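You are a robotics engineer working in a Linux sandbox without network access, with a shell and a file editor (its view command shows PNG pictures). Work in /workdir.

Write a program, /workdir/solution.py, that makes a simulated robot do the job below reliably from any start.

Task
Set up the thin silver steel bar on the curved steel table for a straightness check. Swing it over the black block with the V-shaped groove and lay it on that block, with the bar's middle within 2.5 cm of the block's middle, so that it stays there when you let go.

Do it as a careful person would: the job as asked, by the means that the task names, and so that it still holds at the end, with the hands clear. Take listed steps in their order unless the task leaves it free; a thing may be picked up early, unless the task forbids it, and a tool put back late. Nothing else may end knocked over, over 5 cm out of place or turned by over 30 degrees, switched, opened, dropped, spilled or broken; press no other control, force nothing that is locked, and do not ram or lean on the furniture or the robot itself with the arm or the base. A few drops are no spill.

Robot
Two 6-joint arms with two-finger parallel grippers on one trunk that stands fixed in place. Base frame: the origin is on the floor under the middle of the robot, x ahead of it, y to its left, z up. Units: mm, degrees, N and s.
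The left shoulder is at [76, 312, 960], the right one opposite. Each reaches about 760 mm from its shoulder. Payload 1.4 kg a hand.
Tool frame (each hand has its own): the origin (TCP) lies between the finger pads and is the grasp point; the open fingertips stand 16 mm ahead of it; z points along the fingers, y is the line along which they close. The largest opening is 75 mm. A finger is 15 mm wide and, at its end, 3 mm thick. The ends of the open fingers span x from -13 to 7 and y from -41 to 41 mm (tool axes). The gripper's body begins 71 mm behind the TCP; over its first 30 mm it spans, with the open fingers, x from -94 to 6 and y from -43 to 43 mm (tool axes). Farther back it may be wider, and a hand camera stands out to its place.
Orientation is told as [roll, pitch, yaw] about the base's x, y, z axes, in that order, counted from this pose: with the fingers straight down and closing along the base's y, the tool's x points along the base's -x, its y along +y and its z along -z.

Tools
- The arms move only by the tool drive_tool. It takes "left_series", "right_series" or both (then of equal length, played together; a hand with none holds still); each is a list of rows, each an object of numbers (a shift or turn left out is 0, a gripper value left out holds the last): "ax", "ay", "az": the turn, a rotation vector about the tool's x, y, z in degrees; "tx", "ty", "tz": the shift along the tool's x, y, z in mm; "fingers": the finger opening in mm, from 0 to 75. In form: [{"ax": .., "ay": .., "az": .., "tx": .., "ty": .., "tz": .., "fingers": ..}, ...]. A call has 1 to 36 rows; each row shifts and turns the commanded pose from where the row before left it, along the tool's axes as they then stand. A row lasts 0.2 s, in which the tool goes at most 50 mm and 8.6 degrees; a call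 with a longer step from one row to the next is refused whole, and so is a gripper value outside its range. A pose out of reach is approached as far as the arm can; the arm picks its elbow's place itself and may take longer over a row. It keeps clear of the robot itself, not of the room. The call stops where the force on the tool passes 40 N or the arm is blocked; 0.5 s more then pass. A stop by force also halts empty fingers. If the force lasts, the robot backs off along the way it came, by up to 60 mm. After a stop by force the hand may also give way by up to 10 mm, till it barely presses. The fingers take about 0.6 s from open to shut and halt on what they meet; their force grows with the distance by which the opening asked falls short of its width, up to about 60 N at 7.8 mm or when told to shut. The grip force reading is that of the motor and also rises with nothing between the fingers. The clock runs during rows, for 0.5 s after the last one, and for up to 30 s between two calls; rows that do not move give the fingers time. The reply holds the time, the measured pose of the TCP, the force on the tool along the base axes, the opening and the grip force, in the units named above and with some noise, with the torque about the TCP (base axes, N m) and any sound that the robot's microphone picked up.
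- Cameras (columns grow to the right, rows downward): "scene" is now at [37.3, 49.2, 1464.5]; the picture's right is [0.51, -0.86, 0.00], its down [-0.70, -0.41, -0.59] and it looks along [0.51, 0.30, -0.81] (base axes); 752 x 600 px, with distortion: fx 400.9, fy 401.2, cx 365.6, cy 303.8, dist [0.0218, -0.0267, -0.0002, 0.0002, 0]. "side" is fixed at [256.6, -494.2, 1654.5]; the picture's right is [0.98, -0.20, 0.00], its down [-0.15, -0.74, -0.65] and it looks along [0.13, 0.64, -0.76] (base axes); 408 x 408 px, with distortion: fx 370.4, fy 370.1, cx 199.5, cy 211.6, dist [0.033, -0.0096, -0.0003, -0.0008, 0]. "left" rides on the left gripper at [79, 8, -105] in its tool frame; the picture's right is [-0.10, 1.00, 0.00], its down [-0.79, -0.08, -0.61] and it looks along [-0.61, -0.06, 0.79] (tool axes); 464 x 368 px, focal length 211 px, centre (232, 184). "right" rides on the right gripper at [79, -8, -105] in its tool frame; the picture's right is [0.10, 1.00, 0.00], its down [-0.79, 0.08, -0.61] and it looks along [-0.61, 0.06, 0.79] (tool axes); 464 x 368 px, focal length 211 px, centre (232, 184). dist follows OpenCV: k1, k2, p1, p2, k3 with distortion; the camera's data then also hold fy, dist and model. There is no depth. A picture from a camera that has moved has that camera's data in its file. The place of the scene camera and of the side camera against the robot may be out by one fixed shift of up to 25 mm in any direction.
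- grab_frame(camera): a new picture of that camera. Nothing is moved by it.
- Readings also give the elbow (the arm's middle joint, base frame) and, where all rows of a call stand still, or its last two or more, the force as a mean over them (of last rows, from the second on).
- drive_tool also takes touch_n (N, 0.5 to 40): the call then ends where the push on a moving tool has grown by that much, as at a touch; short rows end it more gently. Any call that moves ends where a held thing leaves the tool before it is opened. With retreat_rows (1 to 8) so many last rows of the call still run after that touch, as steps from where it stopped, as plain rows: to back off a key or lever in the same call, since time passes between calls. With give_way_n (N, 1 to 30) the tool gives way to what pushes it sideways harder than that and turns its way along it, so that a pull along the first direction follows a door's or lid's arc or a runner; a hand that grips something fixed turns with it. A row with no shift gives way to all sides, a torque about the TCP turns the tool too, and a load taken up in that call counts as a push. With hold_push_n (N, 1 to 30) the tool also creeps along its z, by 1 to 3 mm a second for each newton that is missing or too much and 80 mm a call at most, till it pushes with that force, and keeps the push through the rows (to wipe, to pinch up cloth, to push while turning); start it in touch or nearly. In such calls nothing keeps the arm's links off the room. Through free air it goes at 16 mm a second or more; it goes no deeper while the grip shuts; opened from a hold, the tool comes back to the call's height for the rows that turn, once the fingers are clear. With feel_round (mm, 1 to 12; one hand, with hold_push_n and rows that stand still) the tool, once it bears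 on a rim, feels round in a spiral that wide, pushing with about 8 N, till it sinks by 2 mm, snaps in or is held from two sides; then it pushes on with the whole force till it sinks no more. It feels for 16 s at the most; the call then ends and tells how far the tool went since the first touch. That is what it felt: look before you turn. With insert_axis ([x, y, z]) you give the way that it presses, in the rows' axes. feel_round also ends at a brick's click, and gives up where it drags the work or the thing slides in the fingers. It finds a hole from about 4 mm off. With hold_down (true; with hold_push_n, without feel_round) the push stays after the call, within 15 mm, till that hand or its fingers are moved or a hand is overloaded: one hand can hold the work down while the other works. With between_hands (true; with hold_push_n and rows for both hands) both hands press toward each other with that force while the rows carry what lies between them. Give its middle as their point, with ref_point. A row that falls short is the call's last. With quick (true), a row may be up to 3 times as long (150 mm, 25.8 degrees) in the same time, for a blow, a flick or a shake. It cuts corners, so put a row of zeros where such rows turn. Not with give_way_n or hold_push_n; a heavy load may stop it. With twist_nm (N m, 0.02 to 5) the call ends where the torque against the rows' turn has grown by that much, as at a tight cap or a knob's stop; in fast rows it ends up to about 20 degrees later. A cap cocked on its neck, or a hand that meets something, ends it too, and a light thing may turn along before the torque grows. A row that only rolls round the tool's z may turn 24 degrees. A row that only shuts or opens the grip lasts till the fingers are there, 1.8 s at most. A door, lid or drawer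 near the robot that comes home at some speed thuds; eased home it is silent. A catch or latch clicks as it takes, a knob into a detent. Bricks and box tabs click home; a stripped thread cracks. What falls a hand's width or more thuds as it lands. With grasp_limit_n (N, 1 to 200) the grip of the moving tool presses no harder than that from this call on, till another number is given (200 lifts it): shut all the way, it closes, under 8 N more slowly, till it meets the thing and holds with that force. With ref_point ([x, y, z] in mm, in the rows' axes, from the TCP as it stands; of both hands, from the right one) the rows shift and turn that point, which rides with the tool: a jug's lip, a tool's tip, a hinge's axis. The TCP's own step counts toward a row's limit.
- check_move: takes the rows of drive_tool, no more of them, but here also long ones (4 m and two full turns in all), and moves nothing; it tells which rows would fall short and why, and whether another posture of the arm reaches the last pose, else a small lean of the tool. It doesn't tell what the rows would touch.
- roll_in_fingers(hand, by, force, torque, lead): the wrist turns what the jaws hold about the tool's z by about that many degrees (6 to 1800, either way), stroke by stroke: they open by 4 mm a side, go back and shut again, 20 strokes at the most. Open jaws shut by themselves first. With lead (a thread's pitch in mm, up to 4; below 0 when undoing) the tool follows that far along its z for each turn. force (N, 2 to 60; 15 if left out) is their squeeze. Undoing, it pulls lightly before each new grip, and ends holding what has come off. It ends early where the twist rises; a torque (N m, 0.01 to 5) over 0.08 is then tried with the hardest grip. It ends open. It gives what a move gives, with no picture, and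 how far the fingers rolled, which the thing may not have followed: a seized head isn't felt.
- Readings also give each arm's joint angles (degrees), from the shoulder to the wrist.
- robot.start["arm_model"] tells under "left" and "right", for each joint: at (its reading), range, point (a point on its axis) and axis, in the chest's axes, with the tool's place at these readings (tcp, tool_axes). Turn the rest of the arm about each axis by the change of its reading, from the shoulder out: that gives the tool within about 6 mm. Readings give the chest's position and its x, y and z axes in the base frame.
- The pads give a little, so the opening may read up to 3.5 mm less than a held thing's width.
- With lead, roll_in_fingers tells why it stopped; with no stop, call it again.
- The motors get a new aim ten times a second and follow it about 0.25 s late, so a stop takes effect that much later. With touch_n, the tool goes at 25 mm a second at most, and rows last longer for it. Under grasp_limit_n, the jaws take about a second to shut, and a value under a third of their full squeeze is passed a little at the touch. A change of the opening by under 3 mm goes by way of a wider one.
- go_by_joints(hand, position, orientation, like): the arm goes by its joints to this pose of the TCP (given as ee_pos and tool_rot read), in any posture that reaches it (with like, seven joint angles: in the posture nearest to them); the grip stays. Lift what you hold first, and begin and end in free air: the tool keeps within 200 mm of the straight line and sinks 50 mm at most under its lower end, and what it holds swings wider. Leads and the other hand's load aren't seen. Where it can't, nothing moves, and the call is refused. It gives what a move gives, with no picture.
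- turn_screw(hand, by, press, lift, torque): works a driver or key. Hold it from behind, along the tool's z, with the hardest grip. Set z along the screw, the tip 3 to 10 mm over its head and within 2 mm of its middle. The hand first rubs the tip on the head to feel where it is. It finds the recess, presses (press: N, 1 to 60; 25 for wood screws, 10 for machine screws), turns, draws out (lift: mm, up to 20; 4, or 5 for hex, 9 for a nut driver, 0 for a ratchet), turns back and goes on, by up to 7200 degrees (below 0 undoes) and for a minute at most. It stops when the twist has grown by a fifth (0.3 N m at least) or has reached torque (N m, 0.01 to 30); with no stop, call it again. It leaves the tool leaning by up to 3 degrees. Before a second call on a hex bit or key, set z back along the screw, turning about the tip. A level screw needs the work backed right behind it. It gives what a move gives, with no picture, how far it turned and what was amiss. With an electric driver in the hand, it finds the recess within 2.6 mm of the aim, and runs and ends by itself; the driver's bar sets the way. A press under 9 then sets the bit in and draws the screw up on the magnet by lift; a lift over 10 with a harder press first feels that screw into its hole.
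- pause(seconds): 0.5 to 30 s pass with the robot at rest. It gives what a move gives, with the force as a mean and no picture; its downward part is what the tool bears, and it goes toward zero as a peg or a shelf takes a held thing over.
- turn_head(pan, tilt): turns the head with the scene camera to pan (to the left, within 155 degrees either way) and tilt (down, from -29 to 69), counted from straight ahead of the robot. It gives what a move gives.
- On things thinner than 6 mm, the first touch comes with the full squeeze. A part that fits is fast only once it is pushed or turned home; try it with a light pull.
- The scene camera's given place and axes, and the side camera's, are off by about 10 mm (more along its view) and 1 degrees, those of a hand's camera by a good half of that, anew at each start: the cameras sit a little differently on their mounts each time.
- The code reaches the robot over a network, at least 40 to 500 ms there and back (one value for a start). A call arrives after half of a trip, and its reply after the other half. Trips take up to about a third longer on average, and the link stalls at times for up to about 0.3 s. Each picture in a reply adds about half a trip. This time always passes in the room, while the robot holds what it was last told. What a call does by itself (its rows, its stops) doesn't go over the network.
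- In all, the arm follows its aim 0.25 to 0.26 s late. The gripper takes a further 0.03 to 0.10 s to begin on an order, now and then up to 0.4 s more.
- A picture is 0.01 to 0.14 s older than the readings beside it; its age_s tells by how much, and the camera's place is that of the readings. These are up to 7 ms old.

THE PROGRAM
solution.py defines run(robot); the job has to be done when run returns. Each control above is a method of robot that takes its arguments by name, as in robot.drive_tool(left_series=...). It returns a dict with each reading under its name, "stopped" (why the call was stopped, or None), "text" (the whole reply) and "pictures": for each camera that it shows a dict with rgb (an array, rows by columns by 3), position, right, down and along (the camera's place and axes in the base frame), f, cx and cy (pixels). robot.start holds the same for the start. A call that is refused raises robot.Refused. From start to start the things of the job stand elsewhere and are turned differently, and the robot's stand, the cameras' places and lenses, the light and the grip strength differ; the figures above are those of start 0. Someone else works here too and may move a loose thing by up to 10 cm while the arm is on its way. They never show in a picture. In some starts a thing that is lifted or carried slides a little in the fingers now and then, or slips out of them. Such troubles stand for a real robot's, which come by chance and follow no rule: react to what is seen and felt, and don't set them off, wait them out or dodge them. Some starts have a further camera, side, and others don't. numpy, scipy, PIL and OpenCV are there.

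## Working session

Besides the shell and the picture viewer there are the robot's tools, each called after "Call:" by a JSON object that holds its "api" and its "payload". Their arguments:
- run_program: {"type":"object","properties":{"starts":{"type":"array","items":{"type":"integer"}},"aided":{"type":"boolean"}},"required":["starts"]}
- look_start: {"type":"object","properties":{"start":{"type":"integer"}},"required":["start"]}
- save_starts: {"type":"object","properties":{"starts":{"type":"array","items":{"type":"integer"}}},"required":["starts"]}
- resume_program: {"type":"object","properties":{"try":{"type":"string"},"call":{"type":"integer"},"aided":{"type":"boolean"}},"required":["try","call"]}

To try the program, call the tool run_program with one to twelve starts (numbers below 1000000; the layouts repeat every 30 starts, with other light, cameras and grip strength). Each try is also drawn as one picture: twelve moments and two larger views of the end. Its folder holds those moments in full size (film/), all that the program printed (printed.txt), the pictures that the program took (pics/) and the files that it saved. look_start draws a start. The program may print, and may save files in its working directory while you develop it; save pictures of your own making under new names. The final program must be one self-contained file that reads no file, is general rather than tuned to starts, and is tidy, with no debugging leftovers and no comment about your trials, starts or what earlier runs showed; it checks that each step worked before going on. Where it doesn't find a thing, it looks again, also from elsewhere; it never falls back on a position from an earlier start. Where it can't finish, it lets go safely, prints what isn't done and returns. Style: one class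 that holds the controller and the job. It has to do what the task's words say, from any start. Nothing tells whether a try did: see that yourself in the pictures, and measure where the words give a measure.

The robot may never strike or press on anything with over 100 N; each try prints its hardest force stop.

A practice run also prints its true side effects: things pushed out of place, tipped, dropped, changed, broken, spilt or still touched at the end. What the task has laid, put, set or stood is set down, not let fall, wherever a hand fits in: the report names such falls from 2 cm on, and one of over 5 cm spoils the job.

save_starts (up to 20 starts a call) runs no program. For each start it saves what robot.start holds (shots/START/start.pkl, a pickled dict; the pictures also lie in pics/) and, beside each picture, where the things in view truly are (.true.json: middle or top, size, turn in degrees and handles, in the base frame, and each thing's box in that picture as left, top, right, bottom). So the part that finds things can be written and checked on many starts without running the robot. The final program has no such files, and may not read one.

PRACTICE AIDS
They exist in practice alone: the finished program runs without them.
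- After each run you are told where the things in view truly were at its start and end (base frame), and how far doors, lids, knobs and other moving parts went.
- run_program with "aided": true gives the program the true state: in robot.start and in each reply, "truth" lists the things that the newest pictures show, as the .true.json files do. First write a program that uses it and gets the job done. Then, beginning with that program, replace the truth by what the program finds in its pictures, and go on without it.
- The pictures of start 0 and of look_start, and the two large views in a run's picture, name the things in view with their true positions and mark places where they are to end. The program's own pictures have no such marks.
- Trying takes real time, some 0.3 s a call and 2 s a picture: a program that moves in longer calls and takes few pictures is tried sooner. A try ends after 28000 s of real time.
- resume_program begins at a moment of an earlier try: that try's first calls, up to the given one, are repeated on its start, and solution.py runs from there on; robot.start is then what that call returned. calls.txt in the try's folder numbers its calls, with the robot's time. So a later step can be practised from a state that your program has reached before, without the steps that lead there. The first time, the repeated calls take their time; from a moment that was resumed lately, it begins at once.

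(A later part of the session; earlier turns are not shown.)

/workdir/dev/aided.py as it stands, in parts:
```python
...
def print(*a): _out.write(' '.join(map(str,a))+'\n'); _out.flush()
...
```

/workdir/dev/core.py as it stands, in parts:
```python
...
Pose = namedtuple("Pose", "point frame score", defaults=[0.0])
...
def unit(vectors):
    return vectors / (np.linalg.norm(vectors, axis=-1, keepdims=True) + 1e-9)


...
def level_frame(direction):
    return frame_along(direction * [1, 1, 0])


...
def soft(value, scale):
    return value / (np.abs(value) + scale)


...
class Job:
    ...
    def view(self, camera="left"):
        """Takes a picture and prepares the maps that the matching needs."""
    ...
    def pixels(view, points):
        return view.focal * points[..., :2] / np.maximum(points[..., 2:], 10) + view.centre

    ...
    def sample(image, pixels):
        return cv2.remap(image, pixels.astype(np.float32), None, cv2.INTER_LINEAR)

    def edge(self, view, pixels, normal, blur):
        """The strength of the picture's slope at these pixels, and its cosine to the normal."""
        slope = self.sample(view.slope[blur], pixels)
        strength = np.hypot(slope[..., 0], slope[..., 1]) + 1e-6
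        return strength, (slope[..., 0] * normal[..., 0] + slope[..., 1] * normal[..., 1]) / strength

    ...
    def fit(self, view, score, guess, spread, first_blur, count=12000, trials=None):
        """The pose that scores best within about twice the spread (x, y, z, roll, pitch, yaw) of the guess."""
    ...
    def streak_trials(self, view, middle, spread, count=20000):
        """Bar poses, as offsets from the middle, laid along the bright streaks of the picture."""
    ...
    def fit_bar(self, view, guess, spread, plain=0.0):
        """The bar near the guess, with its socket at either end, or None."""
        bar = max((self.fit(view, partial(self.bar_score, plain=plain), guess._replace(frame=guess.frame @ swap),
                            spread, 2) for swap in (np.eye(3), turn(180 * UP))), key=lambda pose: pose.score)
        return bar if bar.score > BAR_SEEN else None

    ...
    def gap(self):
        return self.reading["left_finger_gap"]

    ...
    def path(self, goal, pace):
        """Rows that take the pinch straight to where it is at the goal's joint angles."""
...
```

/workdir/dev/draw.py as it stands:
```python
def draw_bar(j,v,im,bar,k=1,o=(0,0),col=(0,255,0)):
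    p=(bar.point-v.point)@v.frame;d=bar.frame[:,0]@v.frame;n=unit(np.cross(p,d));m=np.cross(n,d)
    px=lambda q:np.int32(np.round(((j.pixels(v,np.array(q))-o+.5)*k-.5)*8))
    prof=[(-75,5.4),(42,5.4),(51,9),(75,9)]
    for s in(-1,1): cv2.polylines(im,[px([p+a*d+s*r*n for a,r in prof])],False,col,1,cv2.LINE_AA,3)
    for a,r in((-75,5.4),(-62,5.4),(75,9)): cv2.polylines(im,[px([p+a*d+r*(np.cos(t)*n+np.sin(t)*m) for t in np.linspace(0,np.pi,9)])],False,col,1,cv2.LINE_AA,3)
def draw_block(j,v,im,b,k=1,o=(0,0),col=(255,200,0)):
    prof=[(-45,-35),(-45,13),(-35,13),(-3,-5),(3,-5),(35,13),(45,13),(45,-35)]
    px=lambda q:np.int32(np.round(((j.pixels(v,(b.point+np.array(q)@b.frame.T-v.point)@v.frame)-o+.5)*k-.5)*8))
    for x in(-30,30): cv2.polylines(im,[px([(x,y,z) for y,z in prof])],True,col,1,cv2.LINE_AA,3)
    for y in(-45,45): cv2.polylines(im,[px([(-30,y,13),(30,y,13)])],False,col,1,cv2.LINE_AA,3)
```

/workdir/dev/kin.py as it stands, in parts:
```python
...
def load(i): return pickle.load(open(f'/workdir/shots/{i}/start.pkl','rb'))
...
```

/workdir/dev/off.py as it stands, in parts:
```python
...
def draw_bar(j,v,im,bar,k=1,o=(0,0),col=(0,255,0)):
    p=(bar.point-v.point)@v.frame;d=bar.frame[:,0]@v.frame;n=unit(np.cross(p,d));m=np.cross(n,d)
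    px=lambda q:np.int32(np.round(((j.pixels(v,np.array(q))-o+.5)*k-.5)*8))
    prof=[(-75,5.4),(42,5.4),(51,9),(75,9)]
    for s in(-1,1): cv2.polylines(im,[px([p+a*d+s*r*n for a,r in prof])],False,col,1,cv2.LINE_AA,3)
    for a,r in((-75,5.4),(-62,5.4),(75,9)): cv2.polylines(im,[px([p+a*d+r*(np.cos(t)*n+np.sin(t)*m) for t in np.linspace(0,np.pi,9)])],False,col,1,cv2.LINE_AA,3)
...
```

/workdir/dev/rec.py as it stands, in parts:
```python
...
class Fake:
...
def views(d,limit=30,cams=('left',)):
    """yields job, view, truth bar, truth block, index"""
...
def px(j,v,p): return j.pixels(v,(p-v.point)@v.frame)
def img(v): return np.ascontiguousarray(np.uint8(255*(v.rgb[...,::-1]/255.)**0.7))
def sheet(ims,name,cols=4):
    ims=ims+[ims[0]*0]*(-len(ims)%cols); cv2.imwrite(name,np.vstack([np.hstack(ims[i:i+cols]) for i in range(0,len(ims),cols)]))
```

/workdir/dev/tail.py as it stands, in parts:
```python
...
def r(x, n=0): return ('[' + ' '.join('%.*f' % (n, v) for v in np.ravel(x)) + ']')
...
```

```bash
cd /workdir && python3 dev/summ.py 009; sed -n '/FAULT/,$p' runs/009_start68/trace.txt | grep -vE "> " | cut -c1-150 | head -100
```

```text
009_start63 off -2 z981 plan34,-6.9,42 -lay plan34,-6.9,42 | ('[-4 -4 8]', '[0.4 0.0 0.0]') [-3 -0 31] [1 1 8] ('[-6 -0 7]', '31')
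009_start64 off +4 z982 plan30,-0.4,42 -pick plan30,-0.4,42 -lay plan30,-0.4,42 -pick plan30,-0.4,42 -bar_is_laid plan38,-0.4,42 | ('[3 -2 -4]', '[-2.6 2.8 0.0]') [-8 -2 39] [-5 -3 9] ('[6 0 -3]', '40')
009_start65 off -12 z981 plan38,-17.,42 -pick plan38,-17.,42 -lay plan38,-17.,42 | ('[-3 -4 -4]', '[1.6 0.0 0.0]') [-2 -2 26] [1 -0 14] ('[-19 -0 11]', '40')
009_start66 off -6 z983 plan25,-3.9,42 -pick plan25,-3.9,42 -lay plan25,-3.9,42 | ('[-1 5 5]', '[-3.4 0.0 0.0]') [-3 -0 29] [-3 1 11] ('[-5 -0 1]', '24')
009_start67 off -10 z982 plan25,-6.3,42 -lay plan18,-30.,42 | ('[-3 0 -2]', '[-0.4 0.8 0.0]') [-6 3 22] [-8 2 4] ('[-26 0 10]', '19')
009_start68 off -42 z951 plan25,-2.7,42 -pick plan25,-2.7,42 -lay plan34,-14.,42 -pick plan34,-2.7,42 -pick plan38,-26.,42 -pick plan38,9.20,42 -pick plan34,-2.7,42 -pick plan38,-14.,42 -pick plan25,-14.,42 -pick plan38,-26.,42 -pick | ('[0 -2 10]', '[4.2 0.7 0.0]') 
009_start69 off -2 z982 plan25,-4.7,42 -lay plan25,-4.7,42 | ('[-2 -0 11]', '[1.7 -0.9 0.0]') [-3 -2 35] [-3 -5 13] ('[-5 -0 3]', '20')
009_start70 off -5 z981 plan25,-2.7,42 -lay plan25,-2.7,42 | ('[0 -2 -1]', '[0.5 1.8 0.0]') [-4 3 31] [-4 2 6] ('[-11 -0 11]', '21')
009_start71 off +4 z980 plan25,-11.,42 -lay plan25,-35.,42 STOP -pick plan25,-11.,42 STOP | ('[-9 -0 13]', '[0.7 -3.0 0.0]') [1 -2 19] [7 -0 1] ('[29 -0 -19]', '45')
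009_start72 off -1 z981 plan25,0,42 -lay plan25,0,42 SLIP -pick plan25,0,42 | ('[6 -5 5]', '[-1.9 -1.6 0.0]') [-0 -3 33] [1 -0 13] ('[1 -0 -3]', '28')
    FAULT side 23 yaw 5
    < put_back None 
  < lay False 
    move [570 268 1028] err [1 0 -7] [1 -2 -1] q [3 39 43 75 74 -77] calls 1 True
    move [499 276 1056] err [0 -2 -2] [-0 -3 -0] q [2 28 52 75 85 -0] calls 1 True
    VIEW 10 left call 33 t None | T bar [584 300 951] -84 169 block [529 270 969] -87
      fit bar (100, 100, 10, 0, 3, 400) 0.48 [476 155 950] yaw -13 pitch -0 moved [-93 -118 10] 1.2s
      fit block (15, 15, 15, 5, 5, 6) 0.63 [536 275 976] yaw -85 pitch -1 moved [1 -10 8] 1.3s
      fit bar (45, 45, 12, 0, 12, 400) 0.52 [485 304 982] yaw -173 pitch 20 moved [-51 30 6] 2.3s
  < find_bar True 
  < plan_grasp (array([ 1.,  0., -0.]), 34, np.float64(-14.79997916976324), 42) 
    move [432 298 1076] err [2 -0 3] [-2 -11 -0] q [-3 12 67 75 85 6] calls 1 True
    VIEW 11 left call 36 t None | T bar [584 300 951] -84 169 block [529 270 969] -87
      fit bar (14, 9, 8, 0, 3, 4) 0.60 [489 307 979] yaw -172 pitch 21 moved [-5 -2 -1] 4.1s
      fit bar (14, 9, 8, 0, 3, 4) 0.60 [486 307 978] yaw 7 pitch -21 moved [3 2 -4] 5.0s
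    move [452 301 1035] err [-6 -0 3] [-2 -5 0] q [-3 19 68 74 85 7] calls 1 True
    VIEW 12 left call 38 t None | T bar [584 300 951] -84 169 block [529 270 969] -87
      fit bar (14, 9, 8, 0, 3, 4) 0.62 [487 305 980] yaw -171 pitch 22 moved [2 1 1] 4.3s
      fit bar (14, 9, 8, 0, 3, 4) 0.65 [486 306 977] yaw 8 pitch -23 moved [-2 -0 -3] 4.3s
    move [462 303 1011] err [1 1 -1] [-7 -4 1] q [-6 26 64 75 79 5] calls 1 True
    VIEW 13 left call 40 t None | T bar [584 300 951] -84 169 block [529 270 969] -87
      fit bar (14, 9, 8, 0, 3, 4) 0.63 [487 305 982] yaw 4 pitch -26 moved [-2 -1 5] 1.1s
      fit bar (14, 9, 8, 0, 3, 4) 0.61 [489 307 981] yaw -174 pitch 22 moved [-1 0 5] 1.2s
    move [473 304 1010] err [-0 -0 1] [-8 -8 1] q [-6 28 61 76 77 2] calls 1 True
    move [473 304 986] err [-1 0 3] [-4 -4 -0] q [-4 30 62 75 82 1] calls 2 True
  < pick False 
    move [471 301 1036] err [1 2 -13] [-1 -7 0] q [-5 25 62 74 80 2] calls 1 True
    move [417 304 1064] err [5 -1 2] [-1 -1 0] q [-3 10 72 74 85 0] calls 1 True
    VIEW 14 left call 49 t None | T bar [584 300 951] -84 169 block [529 270 969] -88
      fit bar (100, 100, 10, 0, 3, 400) 0.47 [633 390 966] yaw 12 pitch 6 moved [146 85 17] 4.2s
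      fit block (15, 15, 15, 5, 5, 6) 0.66 [539 275 974] yaw -85 pitch -1 moved [-0 3 -2] 2.9s
      fit bar (45, 45, 12, 0, 12, 400) 0.57 [612 385 977] yaw 12 pitch 3 moved [73 110 3] 1.4s
  < find_bar True 
  < plan_grasp (array([1., 0., 0.]), 34, np.float64(-2.7999791697632403), 42) 
    move [568 375 1052] err [-4 -1 5] [0 -1 -1] q [-10 36 42 66 88 4] calls 1 True
    VIEW 15 left call 52 t None | T bar [584 300 951] -84 169 block [529 270 969] -88
      fit bar (14, 9, 8, 0, 3, 4) 0.27 [620 390 981] yaw 16 pitch 3 moved [9 4 3] 1.7s
      fit bar (14, 9, 8, 0, 3, 4) 0.18 [612 376 982] yaw -170 pitch -3 moved [2 8 5] 1.0s
  < pick False 
    move [543 374 1062] err [-1 1 -8] [1 -8 0] q [-10 36 41 72 86 1] calls 1 True
    VIEW 16 left call 55 t None | T bar [584 300 951] -84 169 block [529 270 969] -88
      fit bar (100, 100, 10, 0, 3, 400) 0.46 [512 309 948] yaw -177 pitch 0 moved [-100 -76 1] 1.2s
      fit block (15, 15, 15, 5, 5, 6) 0.43 [539 272 973] yaw -85 pitch -2 moved [3 -0 -1] 1.3s
      fit bar (45, 45, 12, 0, 12, 400) 0.55 [510 317 968] yaw -5 pitch -26 moved [-29 45 -6] 1.2s
  < find_bar True 
  < plan_grasp (array([ 1., -0., -0.]), 38, np.float64(-26.79997916976324), 42) 
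    move [449 322 1073] err [5 0 2] [3 -13 -0] q [-4 17 62 75 87 -8] calls 1 True
    VIEW 17 left call 58 t None | T bar [584 300 951] -84 169 block [529 270 969] -88
      fit bar (14, 9, 8, 0, 3, 4) 0.63 [503 313 968] yaw 0 pitch -24 moved [-6 -4 -3] 1.2s
      fit bar (14, 9, 8, 0, 3, 4) 0.57 [503 312 969] yaw -179 pitch 21 moved [6 5 -1] 2.1s
    move [456 313 1031] err [-6 1 6] [1 -4 -0] q [-4 20 66 75 86 -3] calls 1 True
    VIEW 18 left call 60 t None | T bar [584 300 951] -84 169 block [529 270 969] -88
      fit bar (14, 9, 8, 0, 3, 4) 0.62 [497 310 967] yaw 3 pitch -22 moved [-5 -4 -3] 0.9s
      fit bar (14, 9, 8, 0, 3, 4) 0.61 [499 308 974] yaw -176 pitch 22 moved [6 5 4] 0.8s
    move [461 308 1005] err [-2 0 1] [0 -0 0] q [-3 24 68 72 86 1] calls 1 True
    VIEW 19 left call 62 t None | T bar [584 300 951] -84 169 block [529 270 969] -88
      fit bar (14, 9, 8, 0, 3, 4) 0.62 [490 303 972] yaw 2 pitch -22 moved [-9 -6 2] 1.0s
      fit bar (14, 9, 8, 0, 3, 4) 0.64 [503 305 967] yaw -175 pitch 19 moved [-5 5 2] 0.9s
    move [478 302 998] err [-2 -2 0] [-1 1 -0] q [-2 24 69 68 86 5] calls 1 True
    move [478 302 974] err [-1 -1 17] [-1 -2 -0] q [-2 22 74 63 86 5] calls 3 True
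  < pick False 
    move [478 316 1033] err [6 -3 -11] [-0 1 -0] q [-3 27 60 73 89 4] calls 3 True
    move [433 304 1061] err [2 2 3] [0 -1 0] q [-3 14 68 75 86 -0] calls 1 True
    VIEW 20 left call 74 t None | T bar [584 300 951] -84 169 block [531 269 969] -88
      fit bar (100, 100, 10, 0, 3, 400) 0.41 [674 402 955] yaw 12 pitch 2 moved [170 97 9] 1.3s
      fit block (15, 15, 15, 5, 5, 6) 0.66 [542 276 973] yaw -85 pitch -1 moved [-3 3 -0] 1.4s
      fit bar (45, 45, 12, 0, 12, 400) 0.53 [488 308 978] yaw 4 pitch -23 moved [-55 32 4] 1.4s
  < find_bar True 
  < plan_grasp (array([ 1.,  0., -0.]), 38, np.float64(9.20002083023676), 42) 
    move [446 305 1070] err [-3 -1 5] [-1 -9 -0] q [-3 15 65 75 85 2] calls 1 True
    VIEW 21 left call 77 t None | T bar [584 300 951] -84 169 block [531 269 969] -88
      fit bar (14, 9, 8, 0, 3, 4) 0.67 [488 307 985] yaw 6 pitch -27 moved [-3 -0 7] 1.1s
      fit bar (14, 9, 8, 0, 3, 4) 0.65 [491 307 981] yaw -174 pitch 22 moved [-2 1 4] 1.0s
    move [463 305 1040] err [-4 1 -2] [-2 -8 0] q [-4 22 64 75 85 4] calls 1 True
    VIEW 22 left call 79 t None | T bar [584 300 951] -84 169 block [531 269 969] -88
      fit bar (14, 9, 8, 0, 3, 4) 0.68 [479 306 993] yaw 6 pitch -28 moved [-11 -0 2] 1.0s
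      fit bar (14, 9, 8, 0, 3, 4) 0.64 [486 305 987] yaw -173 pitch 24 moved [2 1 0] 1.0s
    move [466 304 1024] err [3 -1 2] [-12 -8 1] q [-8 26 62 75 74 4] calls 1 True
    VIEW 23 left call 81 t None | T bar [584 300 951] -84 169 block [531 269 969] -88
      fit bar (14, 9, 8, 0, 3, 4) 0.69 [481 309 991] yaw 4 pitch -28 moved [3 3 0] 0.9s
      fit bar (14, 9, 8, 0, 3, 4) 0.61 [484 308 991] yaw -175 pitch 25 moved [-6 -2 1] 1.0s
    move [489 310 1009] err [-1 1 -1] [-7 -8 1] q [-6 31 57 75 78 1] calls 1 True
    move [489 310 985] err [0 1 13] [-3 -6 -0] q [-4 32 57 75 82 1] calls 3 True
  < pick False 
    move [489 317 1033] err [1 -3 -2] [-2 -6 -0] q [-5 28 57 74 82 1] calls 3 True
    move [411 308 1061] err [2 -0 6] [-0 -1 0] q [-4 9 74 74 85 0] calls 1 True
    VIEW 24 left call 93 t None | T bar [584 300 951] -84 169 block [531 269 969] -87
      fit bar (100, 100, 10, 0, 3, 400) 0.44 [360 229 950] yaw 82 pitch 1 moved [-121 -80 3] 1.5s
      fit block (15, 15, 15, 5, 5, 6) 0.66 [541 275 974] yaw -85 pitch -1 moved [1 -1 1] 1.5s
      fit bar (45, 45, 12, 0, 12, 400) 0.52 [490 308 968] yaw 5 pitch -18 moved [-51 33 -6] 1.4s
  < find_bar True 
  < plan_grasp (array([ 1.,  0., -0.]), 34, np.float64(-2.7999791697632403), 42) 
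    move [448 304 1057] err [-3 1 3] [-1 -6 -0] q [-3 16 66 75 86 3] calls 1 True
    VIEW 25 left call 96 t None | T bar [584 300 951] -84 169 block [531 269 969] -87
      fit bar (14, 9, 8, 0, 3, 4) 0.64 [498 305 967] yaw 6 pitch -19 moved [7 -4 1] 1.0s
      fit bar (14, 9, 8, 0, 3, 4) 0.62 [504 305 972] yaw -174 pitch 22 moved [-12 4 8] 1.0s
    move [471 302 1019] err [-1 -2 1] [-1 -3 -0] q [-2 26 62 75 86 5] calls 1 True
    VIEW 26 left call 98 t None | T bar [584 300 951] -84 169 block [531 269 969] -87
      fit bar (14, 9, 8, 0, 3, 4) 0.65 [509 303 959] yaw 6 pitch -21 moved [14 -3 -4] 0.9s
      fit bar (14, 9, 8, 0, 3, 4) 0.66 [503 302 971] yaw -172 pitch 22 moved [-3 3 5] 1.0s
```

View /workdir/runs/009_start68/sheet0.png

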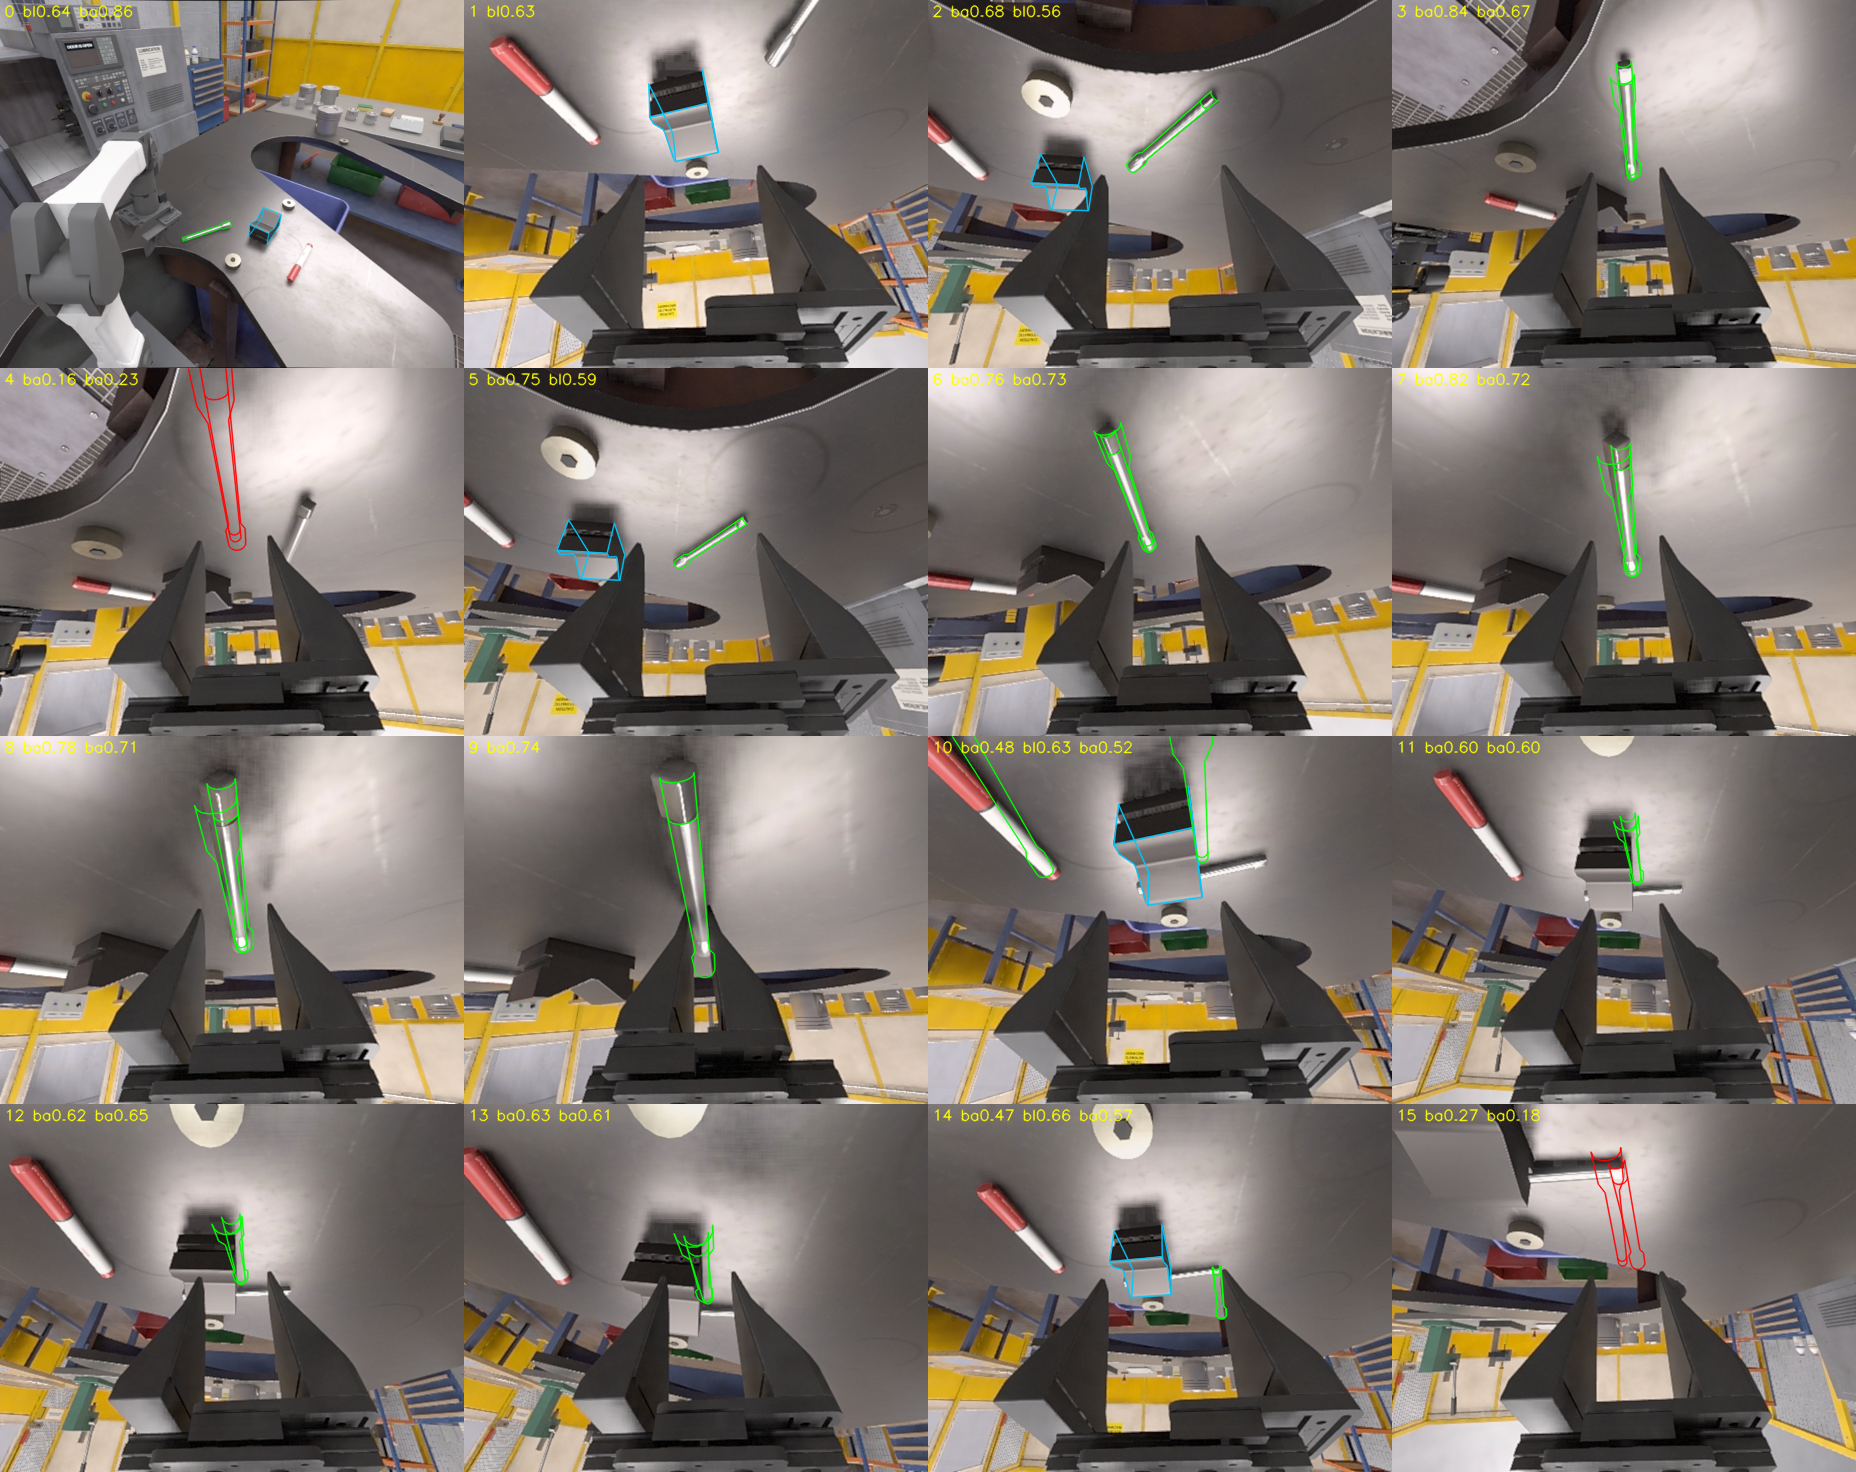

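```bash
cd /workdir/dev && cat > t7.py <<'E'
from rec import *
from multiprocessing import Pool
def one(d):
    out=[];rng=np.random.default_rng(1)
    for j,v,bar,block,n in views(d,30):
        if j.gap()<15: continue
        cands=[]
        # true: refined from the truth (any pitch if raised)
        raised=bar.point[2]>960
        c=px(j,v,bar.point)
        if 20<c[0]<444 and 10<c[1]<190:
            p=j.fit_bar(v,bar,(10,8,8,0,10 if raised else 3,3))
            if p is not None: cands.append(('T',p))
        if n%2 or d.endswith('68'):
            hand=j.hand();ah=level_frame(-hand.frame[:,0])
            for mid,sp,pl in ((np.r_[(hand.point+70*ah[:,0])[:2],953],(100,100,10,0,3,400),.5),(block.point,(45,45,12,0,12,400),.2)):
                # blank the true bar so that only false matches are left
                base=partial(j.bar_score,plain=pl);tp=np.float32((bar.point-v.point)@v.frame);td=np.float32(bar.frame[:,0]@v.frame);nrm=unit(np.cross(tp,td))
                def sc(view,point,frame,blur):
                    a=np.maximum(*[np.abs(unit(point+s*frame[:,:,0])@nrm) for s in(-50,50)])
                    return base(view,point,frame,blur)-(a<0.1)*1.0
                p=j.fit(v,sc,Pose(mid,np.eye(3)),sp,1.4,trials=j.streak_trials(v,mid,sp))
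                if p.score>0.3:
                    q=j.fit_bar(v,p,(14,9,8,0,3,4))
                    cands.append(('F',p))
                    if q is not None and max(abs(unit((q.point+s*q.frame[:,0]-v.point)@v.frame)@nrm) for s in(-50,50))>0.1: cands.append(('G',q))
        for k,p in cands: out.append((d,n,k,raised,tuple(p),(v.point,v.frame),j.gap()))
    return out
if __name__=='__main__':
    cv2.setNumThreads(1)
    R=sum(Pool(2).map(one,sorted(glob.glob('/workdir/runs/00[89]_*')),1),[])
    pickle.dump(R,open('cands.pkl','wb'))
    for k in 'TFG': print(k,sum(r[2]==k for r in R),np.percentile([r[4][2]*100 for r in R if r[2]==k],[0,2,10,50,90,98,100]))
E
export OMP_NUM_THREADS=1 OPENBLAS_NUM_THREADS=1; time python3 t7.py
```

```text
Still running in the background as job /tmp/bash_jobs.1000/3b0bd10d4480 (pid 3681).
```

```bash
cd /workdir && sed -n '/FAULT/,$p' runs/009_start71/trace.txt | grep -vE "> " | cut -c1-170 | head -90
```

```text
    FAULT side -19 yaw -21
    < put_back None 
  < lay False 
    move [399 193 1052] err [2 -2 3] [-1 -2 -0] q [17 12 73 75 89 -0] calls 1 True
    VIEW 7 left call 24 t None | T bar [473 184 980] -17 166 block [481 182 969] 162
      fit bar (100, 100, 10, 0, 3, 400) 0.75 [494 179 950] yaw -19 pitch 3 moved [28 8 13] 0.7s
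      fit block (15, 15, 15, 5, 5, 6) 0.60 [487 182 966] yaw -19 pitch -1 moved [2 2 1] 0.9s
      fit bar (45, 45, 12, 0, 12, 400) 0.84 [483 181 962] yaw -20 pitch 2 moved [-3 -1 -4] 1.1s
  < find_bar True 
  < plan_grasp (array([ 1., -0.,  0.]), 25, np.float64(-35.92285856374158), 42) 
    move [410 207 1034] err [-1 -0 0] [0 0 1] q [14 8 82 66 87 -4] calls 1 True
    VIEW 8 left call 27 t None | T bar [473 184 980] -17 166 block [481 182 969] 162
      fit bar (14, 9, 8, 0, 3, 4) 0.87 [487 180 960] yaw -17 pitch 3 moved [4 1 -2] 1.2s
      fit bar (14, 9, 8, 0, 3, 4) 0.81 [496 177 959] yaw 160 pitch -3 moved [-13 -1 -3] 0.9s
    move [429 198 999] err [-2 2 6] [-0 -1 -0] q [14 9 88 57 88 -2] calls 1 True
    VIEW 9 left call 29 t None | T bar [473 184 980] -17 166 block [481 182 969] 162
      fit bar (14, 9, 8, 0, 3, 4) 0.88 [482 182 964] yaw -18 pitch -0 moved [-5 0 4] 0.8s
      fit bar (14, 9, 8, 0, 3, 4) 0.80 [493 177 958] yaw 162 pitch -7 moved [-6 1 -2] 1.5s
    move [437 197 988] err [-3 1 -5] [0 0 0] q [15 14 86 58 88 -2] calls 1 True
    VIEW 10 left call 31 t None | T bar [473 184 980] -17 166 block [481 182 969] 162
      fit bar (14, 9, 8, 0, 3, 4) 0.85 [487 181 964] yaw -18 pitch 1 moved [5 0 0] 0.9s
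      fit bar (14, 9, 8, 0, 3, 4) 0.81 [482 182 967] yaw 161 pitch -3 moved [-0 0 3] 0.9s
    move [453 192 985] err [-4 2 1] [0 1 0] q [15 17 82 58 88 -2] calls 1 True
    move [453 192 961] err [13 -4 18] [-1 -4 -0] q [15 16 87 50 88 -2] calls 3 True
      !! STOP drive_tool stopped in row 1 (left hand): the force on the tool passed its limit at 40 N (the readings are from after the stop); the commanded pose is now th
  < pick False 
    move [465 187 1026] err [0 0 -3] [-0 0 -0] q [15 16 76 59 88 -2] calls 1 True
    move [420 200 1054] err [2 -2 -8] [-1 -1 -1] q [15 16 69 75 88 -1] calls 1 True
    VIEW 11 left call 41 t None | T bar [490 178 980] -12 140 block [496 177 969] 166
      fit bar (100, 100, 10, 0, 3, 400) 0.71 [508 175 956] yaw -13 pitch 4 moved [21 -6 18] 6.4s
      fit block (15, 15, 15, 5, 5, 6) 0.57 [500 177 968] yaw -15 pitch -1 moved [14 -1 3] 2.8s
      fit bar (45, 45, 12, 0, 12, 400) 0.81 [503 176 961] yaw -13 pitch 2 moved [4 -0 -8] 2.5s
  < find_bar True 
  < plan_grasp (array([ 1., -0.,  0.]), 25, np.float64(-11.92285856374158), 42) 
    move [451 189 1033] err [-3 1 11] [-0 -1 -0] q [16 16 70 68 90 2] calls 1 True
    VIEW 12 left call 44 t None | T bar [490 178 980] -12 140 block [496 177 969] 166
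      fit bar (14, 9, 8, 0, 3, 4) 0.86 [499 178 964] yaw -16 pitch 1 moved [-5 1 4] 3.6s
      fit bar (14, 9, 8, 0, 3, 4) 0.79 [512 176 958] yaw 165 pitch -3 moved [-9 -2 -3] 2.7s
    move [463 188 1005] err [0 -2 1] [0 -0 1] q [16 20 74 62 90 1] calls 1 True
    VIEW 13 left call 46 t None | T bar [490 178 980] -12 140 block [496 177 969] 166
      fit bar (14, 9, 8, 0, 3, 4) 0.88 [506 180 961] yaw -15 pitch 3 moved [6 4 -3] 1.1s
      fit bar (14, 9, 8, 0, 3, 4) 0.83 [511 177 962] yaw 165 pitch -3 moved [-12 -3 -2] 1.1s
    move [482 186 984] err [1 -0 5] [-0 -0 -0] q [15 23 75 58 89 0] calls 1 True
    VIEW 14 left call 48 t None | T bar [490 178 980] -12 140 block [496 177 969] 166
      fit bar (14, 9, 8, 0, 3, 4) 0.80 [516 176 955] yaw -17 pitch 7 moved [11 -2 -7] 1.0s
      fit bar (14, 9, 8, 0, 3, 4) 0.79 [504 180 964] yaw 165 pitch -6 moved [1 0 3] 2.2s
    move [504 179 975] err [8 -2 10] [-1 -3 -0] q [15 23 76 49 88 -1] calls 3 True
      !! STOP drive_tool stopped in row 10 (left hand): the arm was blocked (hand on something outside); the commanded pose is now the measured one
    move [504 179 951] err [29 -6 25] [-2 -8 0] q [15 23 81 39 88 -1] calls 3 True
    VIEW 15 left call 56 t None | T bar [490 178 980] -12 139 block [496 177 969] 167
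      fit bar (10, 1.2, 2, 0, 3.5, 0.7) 0.72 [496 183 969] yaw -16 pitch -1 moved [-19 -1 -1] 1.2s
    move [529 174 1028] err [-2 -0 -11] [0 2 0] q [15 26 66 54 89 -1] calls 2 True
  < pick True held [29 -0 -17] pitch 40 gap 10.0
      move [505 175 1034] err [3 -0 8] [-1 -1 -0] q [15 19 72 52 89 0] calls 1 True
        VIEW 16 left call 60 t None | T bar [467 179 1046] -12 138 block [496 177 969] 167
          fit bar (8, 1.2, 2, 0, 3.5, 0.7) 0.71 [472 183 1036] yaw -15 pitch -2 moved [-3 -2 -1] 1.3s
          fit block (15, 15, 15, 5, 5, 6) 0.36 [502 180 966] yaw -14 pitch -1 moved [1 4 -3] 3.4s
      < follow_block True held [32 -0 -19] pitch 42 gap 10.0 err [-28 -3 69]
      move [532 173 1000] err [-3 -0 8] [0 -1 -0] q [15 21 77 43 90 1] calls 1 True
        VIEW 17 left call 62 t None | T bar [487 174 1012] -11 138 block [496 177 969] 167
          fit bar (8, 1.2, 2, 0, 3.5, 0.7) 0.70 [492 180 1001] yaw -15 pitch -2 moved [-1 -1 0] 1.0s
          fit block (15, 15, 15, 5, 5, 6) 0.35 [507 182 964] yaw -17 pitch -0 moved [4 3 -1] 1.7s
      < follow_block True held [33 -0 -19] pitch 43 gap 10.0 err [-10 -4 37]
      move [536 173 994] err [-0 -2 -2] [0 0 1] q [15 21 81 38 89 -0] calls 1 True
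        VIEW 18 left call 64 t None | T bar [494 173 996] -12 138 block [496 177 969] 167
          fit bar (8, 1.2, 2, 0, 3.5, 0.7) 0.70 [501 179 985] yaw -16 pitch 3 moved [2 -2 1] 1.2s
          fit block (15, 15, 15, 5, 5, 6) 0.44 [504 182 966] yaw -15 pitch -0 moved [-2 -1 2] 2.5s
      < follow_block True held [31 -0 -19] pitch 40 gap 10.0 err [1 -2 19]
      < press True [541 171 974][4 -1 3]
        VIEW 19 left call 67 t None | T bar [499 173 980] -13 139 block [496 177 969] 167
          fit bar (8, 1.2, 2, 0, 3.5, 0.7) 0.74 [508 179 966] yaw -16 pitch -1 moved [1 -1 1] 1.0s
          fit block (15, 15, 15, 5, 5, 6) 0.52 [504 182 966] yaw -16 pitch -1 moved [-0 -0 -0] 1.4s
      < follow_block True held [29 -0 -19] pitch 45 gap 10.0 err [7 -0 1]
    < seat_bar True 
    move [541 171 1026] err [-2 0 -8] [0 1 0] q [15 21 76 42 89 -0] calls 1 True
  < lay True 
    move [437 200 1056] err [3 0 -1] [-1 -3 -0] q [14 19 63 76 89 -0] calls 1 True
    VIEW 20 left call 72 t None | T bar [499 173 980] -13 139 block [496 177 969] 167
      fit block (15, 15, 15, 5, 5, 6) 0.62 [500 178 968] yaw -14 pitch -1 moved [-3 -4 2] 1.4s
      fit bar (25, 1.5, 2, 0, 1.5, 1) 0.83 [504 175 969] yaw -15 pitch -0 moved [4 -2 1] 0.9s
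      fit bar (25, 1.5, 2, 0, 1.5, 1) 0.77 [501 178 968] yaw 166 pitch -0 moved [-1 0 -0] 1.0s
  < bar_is_laid True 
< work None 
move [236 460 1085] err [-2 -0 -2] [7 -9 0] q [-44 -20 96 75 89 -0] calls 1 True
```

```bash
cd /workdir; cat /tmp/bash_jobs.1000/3b0bd10d4480/stdout /tmp/bash_jobs.1000/3b0bd10d4480/stderr; cat /tmp/bash_jobs.1000/3b0bd10d4480/rc; ls -la dev/cands.pkl; ps aux | grep t7 | head
```

```text
T 210 [ 43.  45.  69.  85.  94.  98. 101.]
F 280 [33. 36. 39. 49. 62. 71. 84.]
G 253 [46. 48. 56. 63. 78. 86. 95.]

real	13m31.654s
user	20m49.937s
sys	0m3.669s
0
-rw-r--r-- 1 agent agent 200611 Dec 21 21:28 dev/cands.pkl
agent     3837  0.0  0.0   4320  2676 ?        S    21:28   0:00 grep t7
```

```bash
cd /workdir/dev && cat > t8.py <<'E'
from rec import *
R=pickle.load(open('cands.pkl','rb'))
# cache the pictures of the candidates
from collections import defaultdict
by=defaultdict(list)
for r in R: by[r[0]].append(r)
C=[]
for d,rs in by.items():
    start,calls=pickle.load(open(d+'/calls.pkl','rb'));pics=[c[2]['pictures'][c[1]['camera']] for c in calls if c[0]=='grab_frame']
    for r in rs: C.append(dict(d=d[-11:],n=r[1],k=r[2],raised=r[3],pose=Pose(*r[4]),vp=r[5],gap=r[6],pic=pics[r[1]]))
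pickle.dump(C,open('cands2.pkl','wb'))
E
python3 t8.py; cat >> rec.py <<'E'
def cand_view(j,c):
    j.robot.pic=c['pic'];j.camera_shift=np.ones(3);j.reading=j.robot.start;v=j.view('left');v.point,v.frame=c['vp'];v.rgb=c['pic']['rgb'];return v
def show(cs,name,label):
    from kin import load
    j=Job(Fake(load(0)));ims=[]
    for c in cs:
        v=cand_view(j,c);im=img(v);draw_bar(j,v,im,c['pose']);cv2.putText(im,'%s/%d %s %s'%(c['d'],c['n'],c['k'],label(c)),(4,270),0,.5,(0,255,255),1,cv2.LINE_AA);ims.append(im[:280])
    sheet(ims,name)
E
cd /workdir && python3 - <<'E'
import sys;sys.path.insert(0,'dev')
from rec import *
C=pickle.load(open('dev/cands2.pkl','rb'))
G=sorted([c for c in C if c['k']=='G'],key=lambda c:-c['pose'].score)
T=sorted([c for c in C if c['k']=='T'],key=lambda c:c['pose'].score)
show(G[:48:3]+T[:24:3],'dev/v.png',lambda c:'%.2f'%c['pose'].score)
E
```

```text
(no output)
```

View /workdir/dev/v.png

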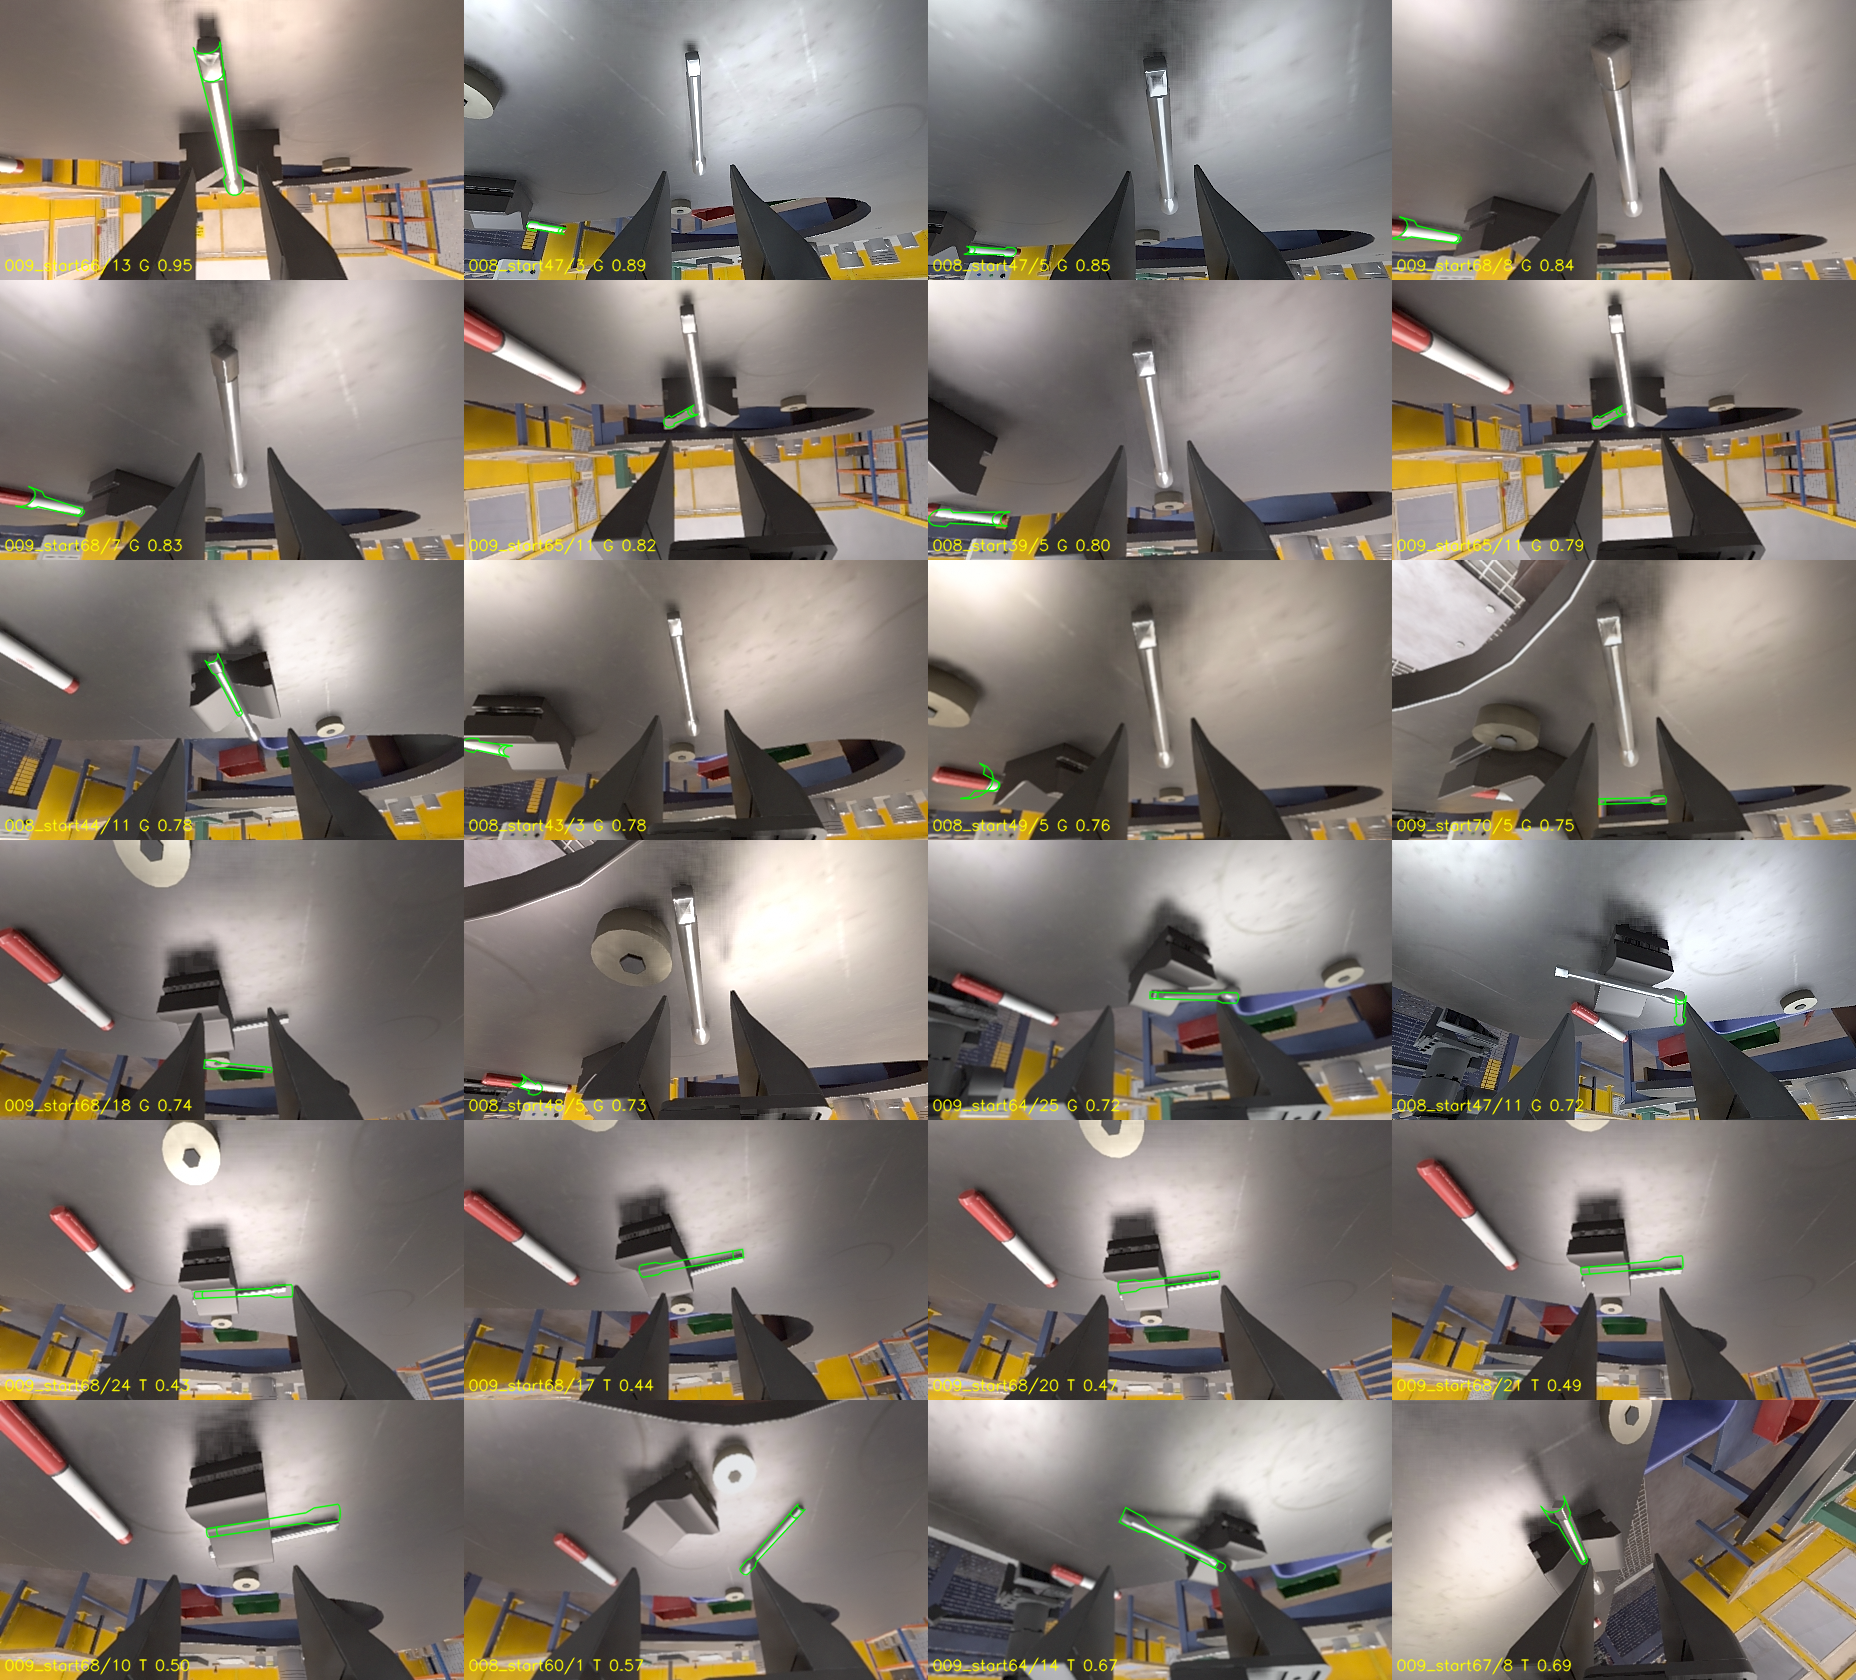

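```bash
cd /workdir && cat > dev/t9.py <<'E'
import sys;sys.path.insert(0,'/workdir/dev')
from rec import *
from kin import load
C=pickle.load(open('/workdir/dev/cands2.pkl','rb'));j=Job(Fake(load(0)))
def feats(v,p):
    pt=(p.point-v.point)@v.frame;a=p.frame[:,0]@v.frame;st=np.linspace(-72,72,24);rad=np.interp(st,[42,51],[5.4,9])[:,None]
    side=unit(np.cross(pt,a));fac=np.cross(side,a);ax=pt+st[:,None]*a;acr=unit(side[:2])
    S=lambda s,o:j.pixels(v,ax+rad*(s*side+o*fac))[None]
    sh=lambda q:j.sample(v.shade[1],q)[0]
    def se(q):
        s,c=j.edge(v,q,acr,1);return (c**4*soft(s,.08))[0],np.sign(c[0])
    (l,sl),(r,sr)=se(S(1,0)),se(S(-1,0))
    core=np.max([sh(S(s,.9)) for s in(-.35,0,.35)],0);fl=sh(S(.8,.5)),sh(S(-.8,.5))
    out=sh(S(2,0)+2*acr),sh(S(-2,0)-2*acr)
    ends=j.pixels(v,pt+np.outer([-75,75],a))
    return dict(score=p.score,len=np.linalg.norm(ends[0]-ends[1]),dist=np.linalg.norm(pt),sine=np.linalg.norm(np.cross(unit(pt),a)),omin=np.minimum(l,r).mean(),
      streak=soft(core-.7*np.maximum(*fl)-.3*np.minimum(*fl),.2).mean(),ridge=soft(core-np.maximum(*fl),.2).mean(),ridge25=np.percentile(soft(core-np.maximum(*fl),.2),25),
      asym=soft((out[0]-out[1])**2,.25).mean(),over=soft(core-np.maximum(*out),.2).mean(),bright=np.median(np.exp(core)-12)/255,inside=float((ends.min()>0)&(ends[:,0].max()<464)))
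for c in C: c['f']=feats(cand_view(j,c),c['pose'])
pickle.dump(C,open('/workdir/dev/cands2.pkl','wb'))
T=[c for c in C if c['k']=='T' and not(c['d'].endswith('68') and c['n']>9)]
G=[c for c in C if c['k']=='G' and c['f']['len']>60 and c['f']['inside']]
print(len(T),len(G))
for k in T[0]['f']:
    print('%8s'%k,' '.join('%6.2f'%x for x in np.percentile([c['f'][k] for c in T],[0,2,10,50,90,100])),' | ',' '.join('%6.2f'%x for x in np.percentile([c['f'][k] for c in G],[0,10,50,90,98,100])))
G.sort(key=lambda c:-c['f']['score']);T.sort(key=lambda c:c['f']['ridge'])
show(G[:16]+T[:8],'/workdir/dev/v.png',lambda c:'%.2f r%.2f a%.2f'%(c['f']['score'],c['f']['ridge'],c['f']['asym']))
E
python3 dev/t9.py
```

```text
200 43
   score   0.43   0.56   0.74   0.85   0.94   1.01  |    0.47   0.54   0.67   0.83   0.93   0.95
     len  43.40  67.01  93.25 120.65 152.25 313.59  |   60.22  64.58  73.39 140.72 149.90 157.63
    dist 127.71 145.19 158.76 215.51 272.35 405.25  |  149.75 203.07 278.18 389.37 474.34 476.11
    sine   0.35   0.41   0.51   0.65   0.90   1.00  |    0.32   0.37   0.54   0.96   0.97   0.99
    omin   0.19   0.33   0.40   0.54   0.65   0.84  |    0.01   0.05   0.23   0.61   0.72   0.73
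  streak   0.25   0.46   0.67   0.75   0.80   0.84  |    0.30   0.38   0.55   0.70   0.77   0.79
   ridge  -0.23   0.19   0.47   0.71   0.78   0.83  |   -0.51  -0.29   0.08   0.64   0.75   0.76
 ridge25  -0.42   0.03   0.41   0.70   0.78   0.82  |   -0.67  -0.44  -0.07   0.59   0.72   0.76
    asym   0.00   0.02   0.05   0.25   0.41   0.60  |    0.09   0.32   0.70   0.85   0.91   0.94
    over  -0.19   0.07   0.38   0.69   0.79   0.85  |   -0.70  -0.57   0.03   0.73   0.83   0.83
  bright   0.36   0.47   0.73   0.89   0.96   1.00  |    0.14   0.31   0.47   0.94   0.99   0.99
  inside   0.00   0.00   1.00   1.00   1.00   1.00  |    1.00   1.00   1.00   1.00   1.00   1.00
```

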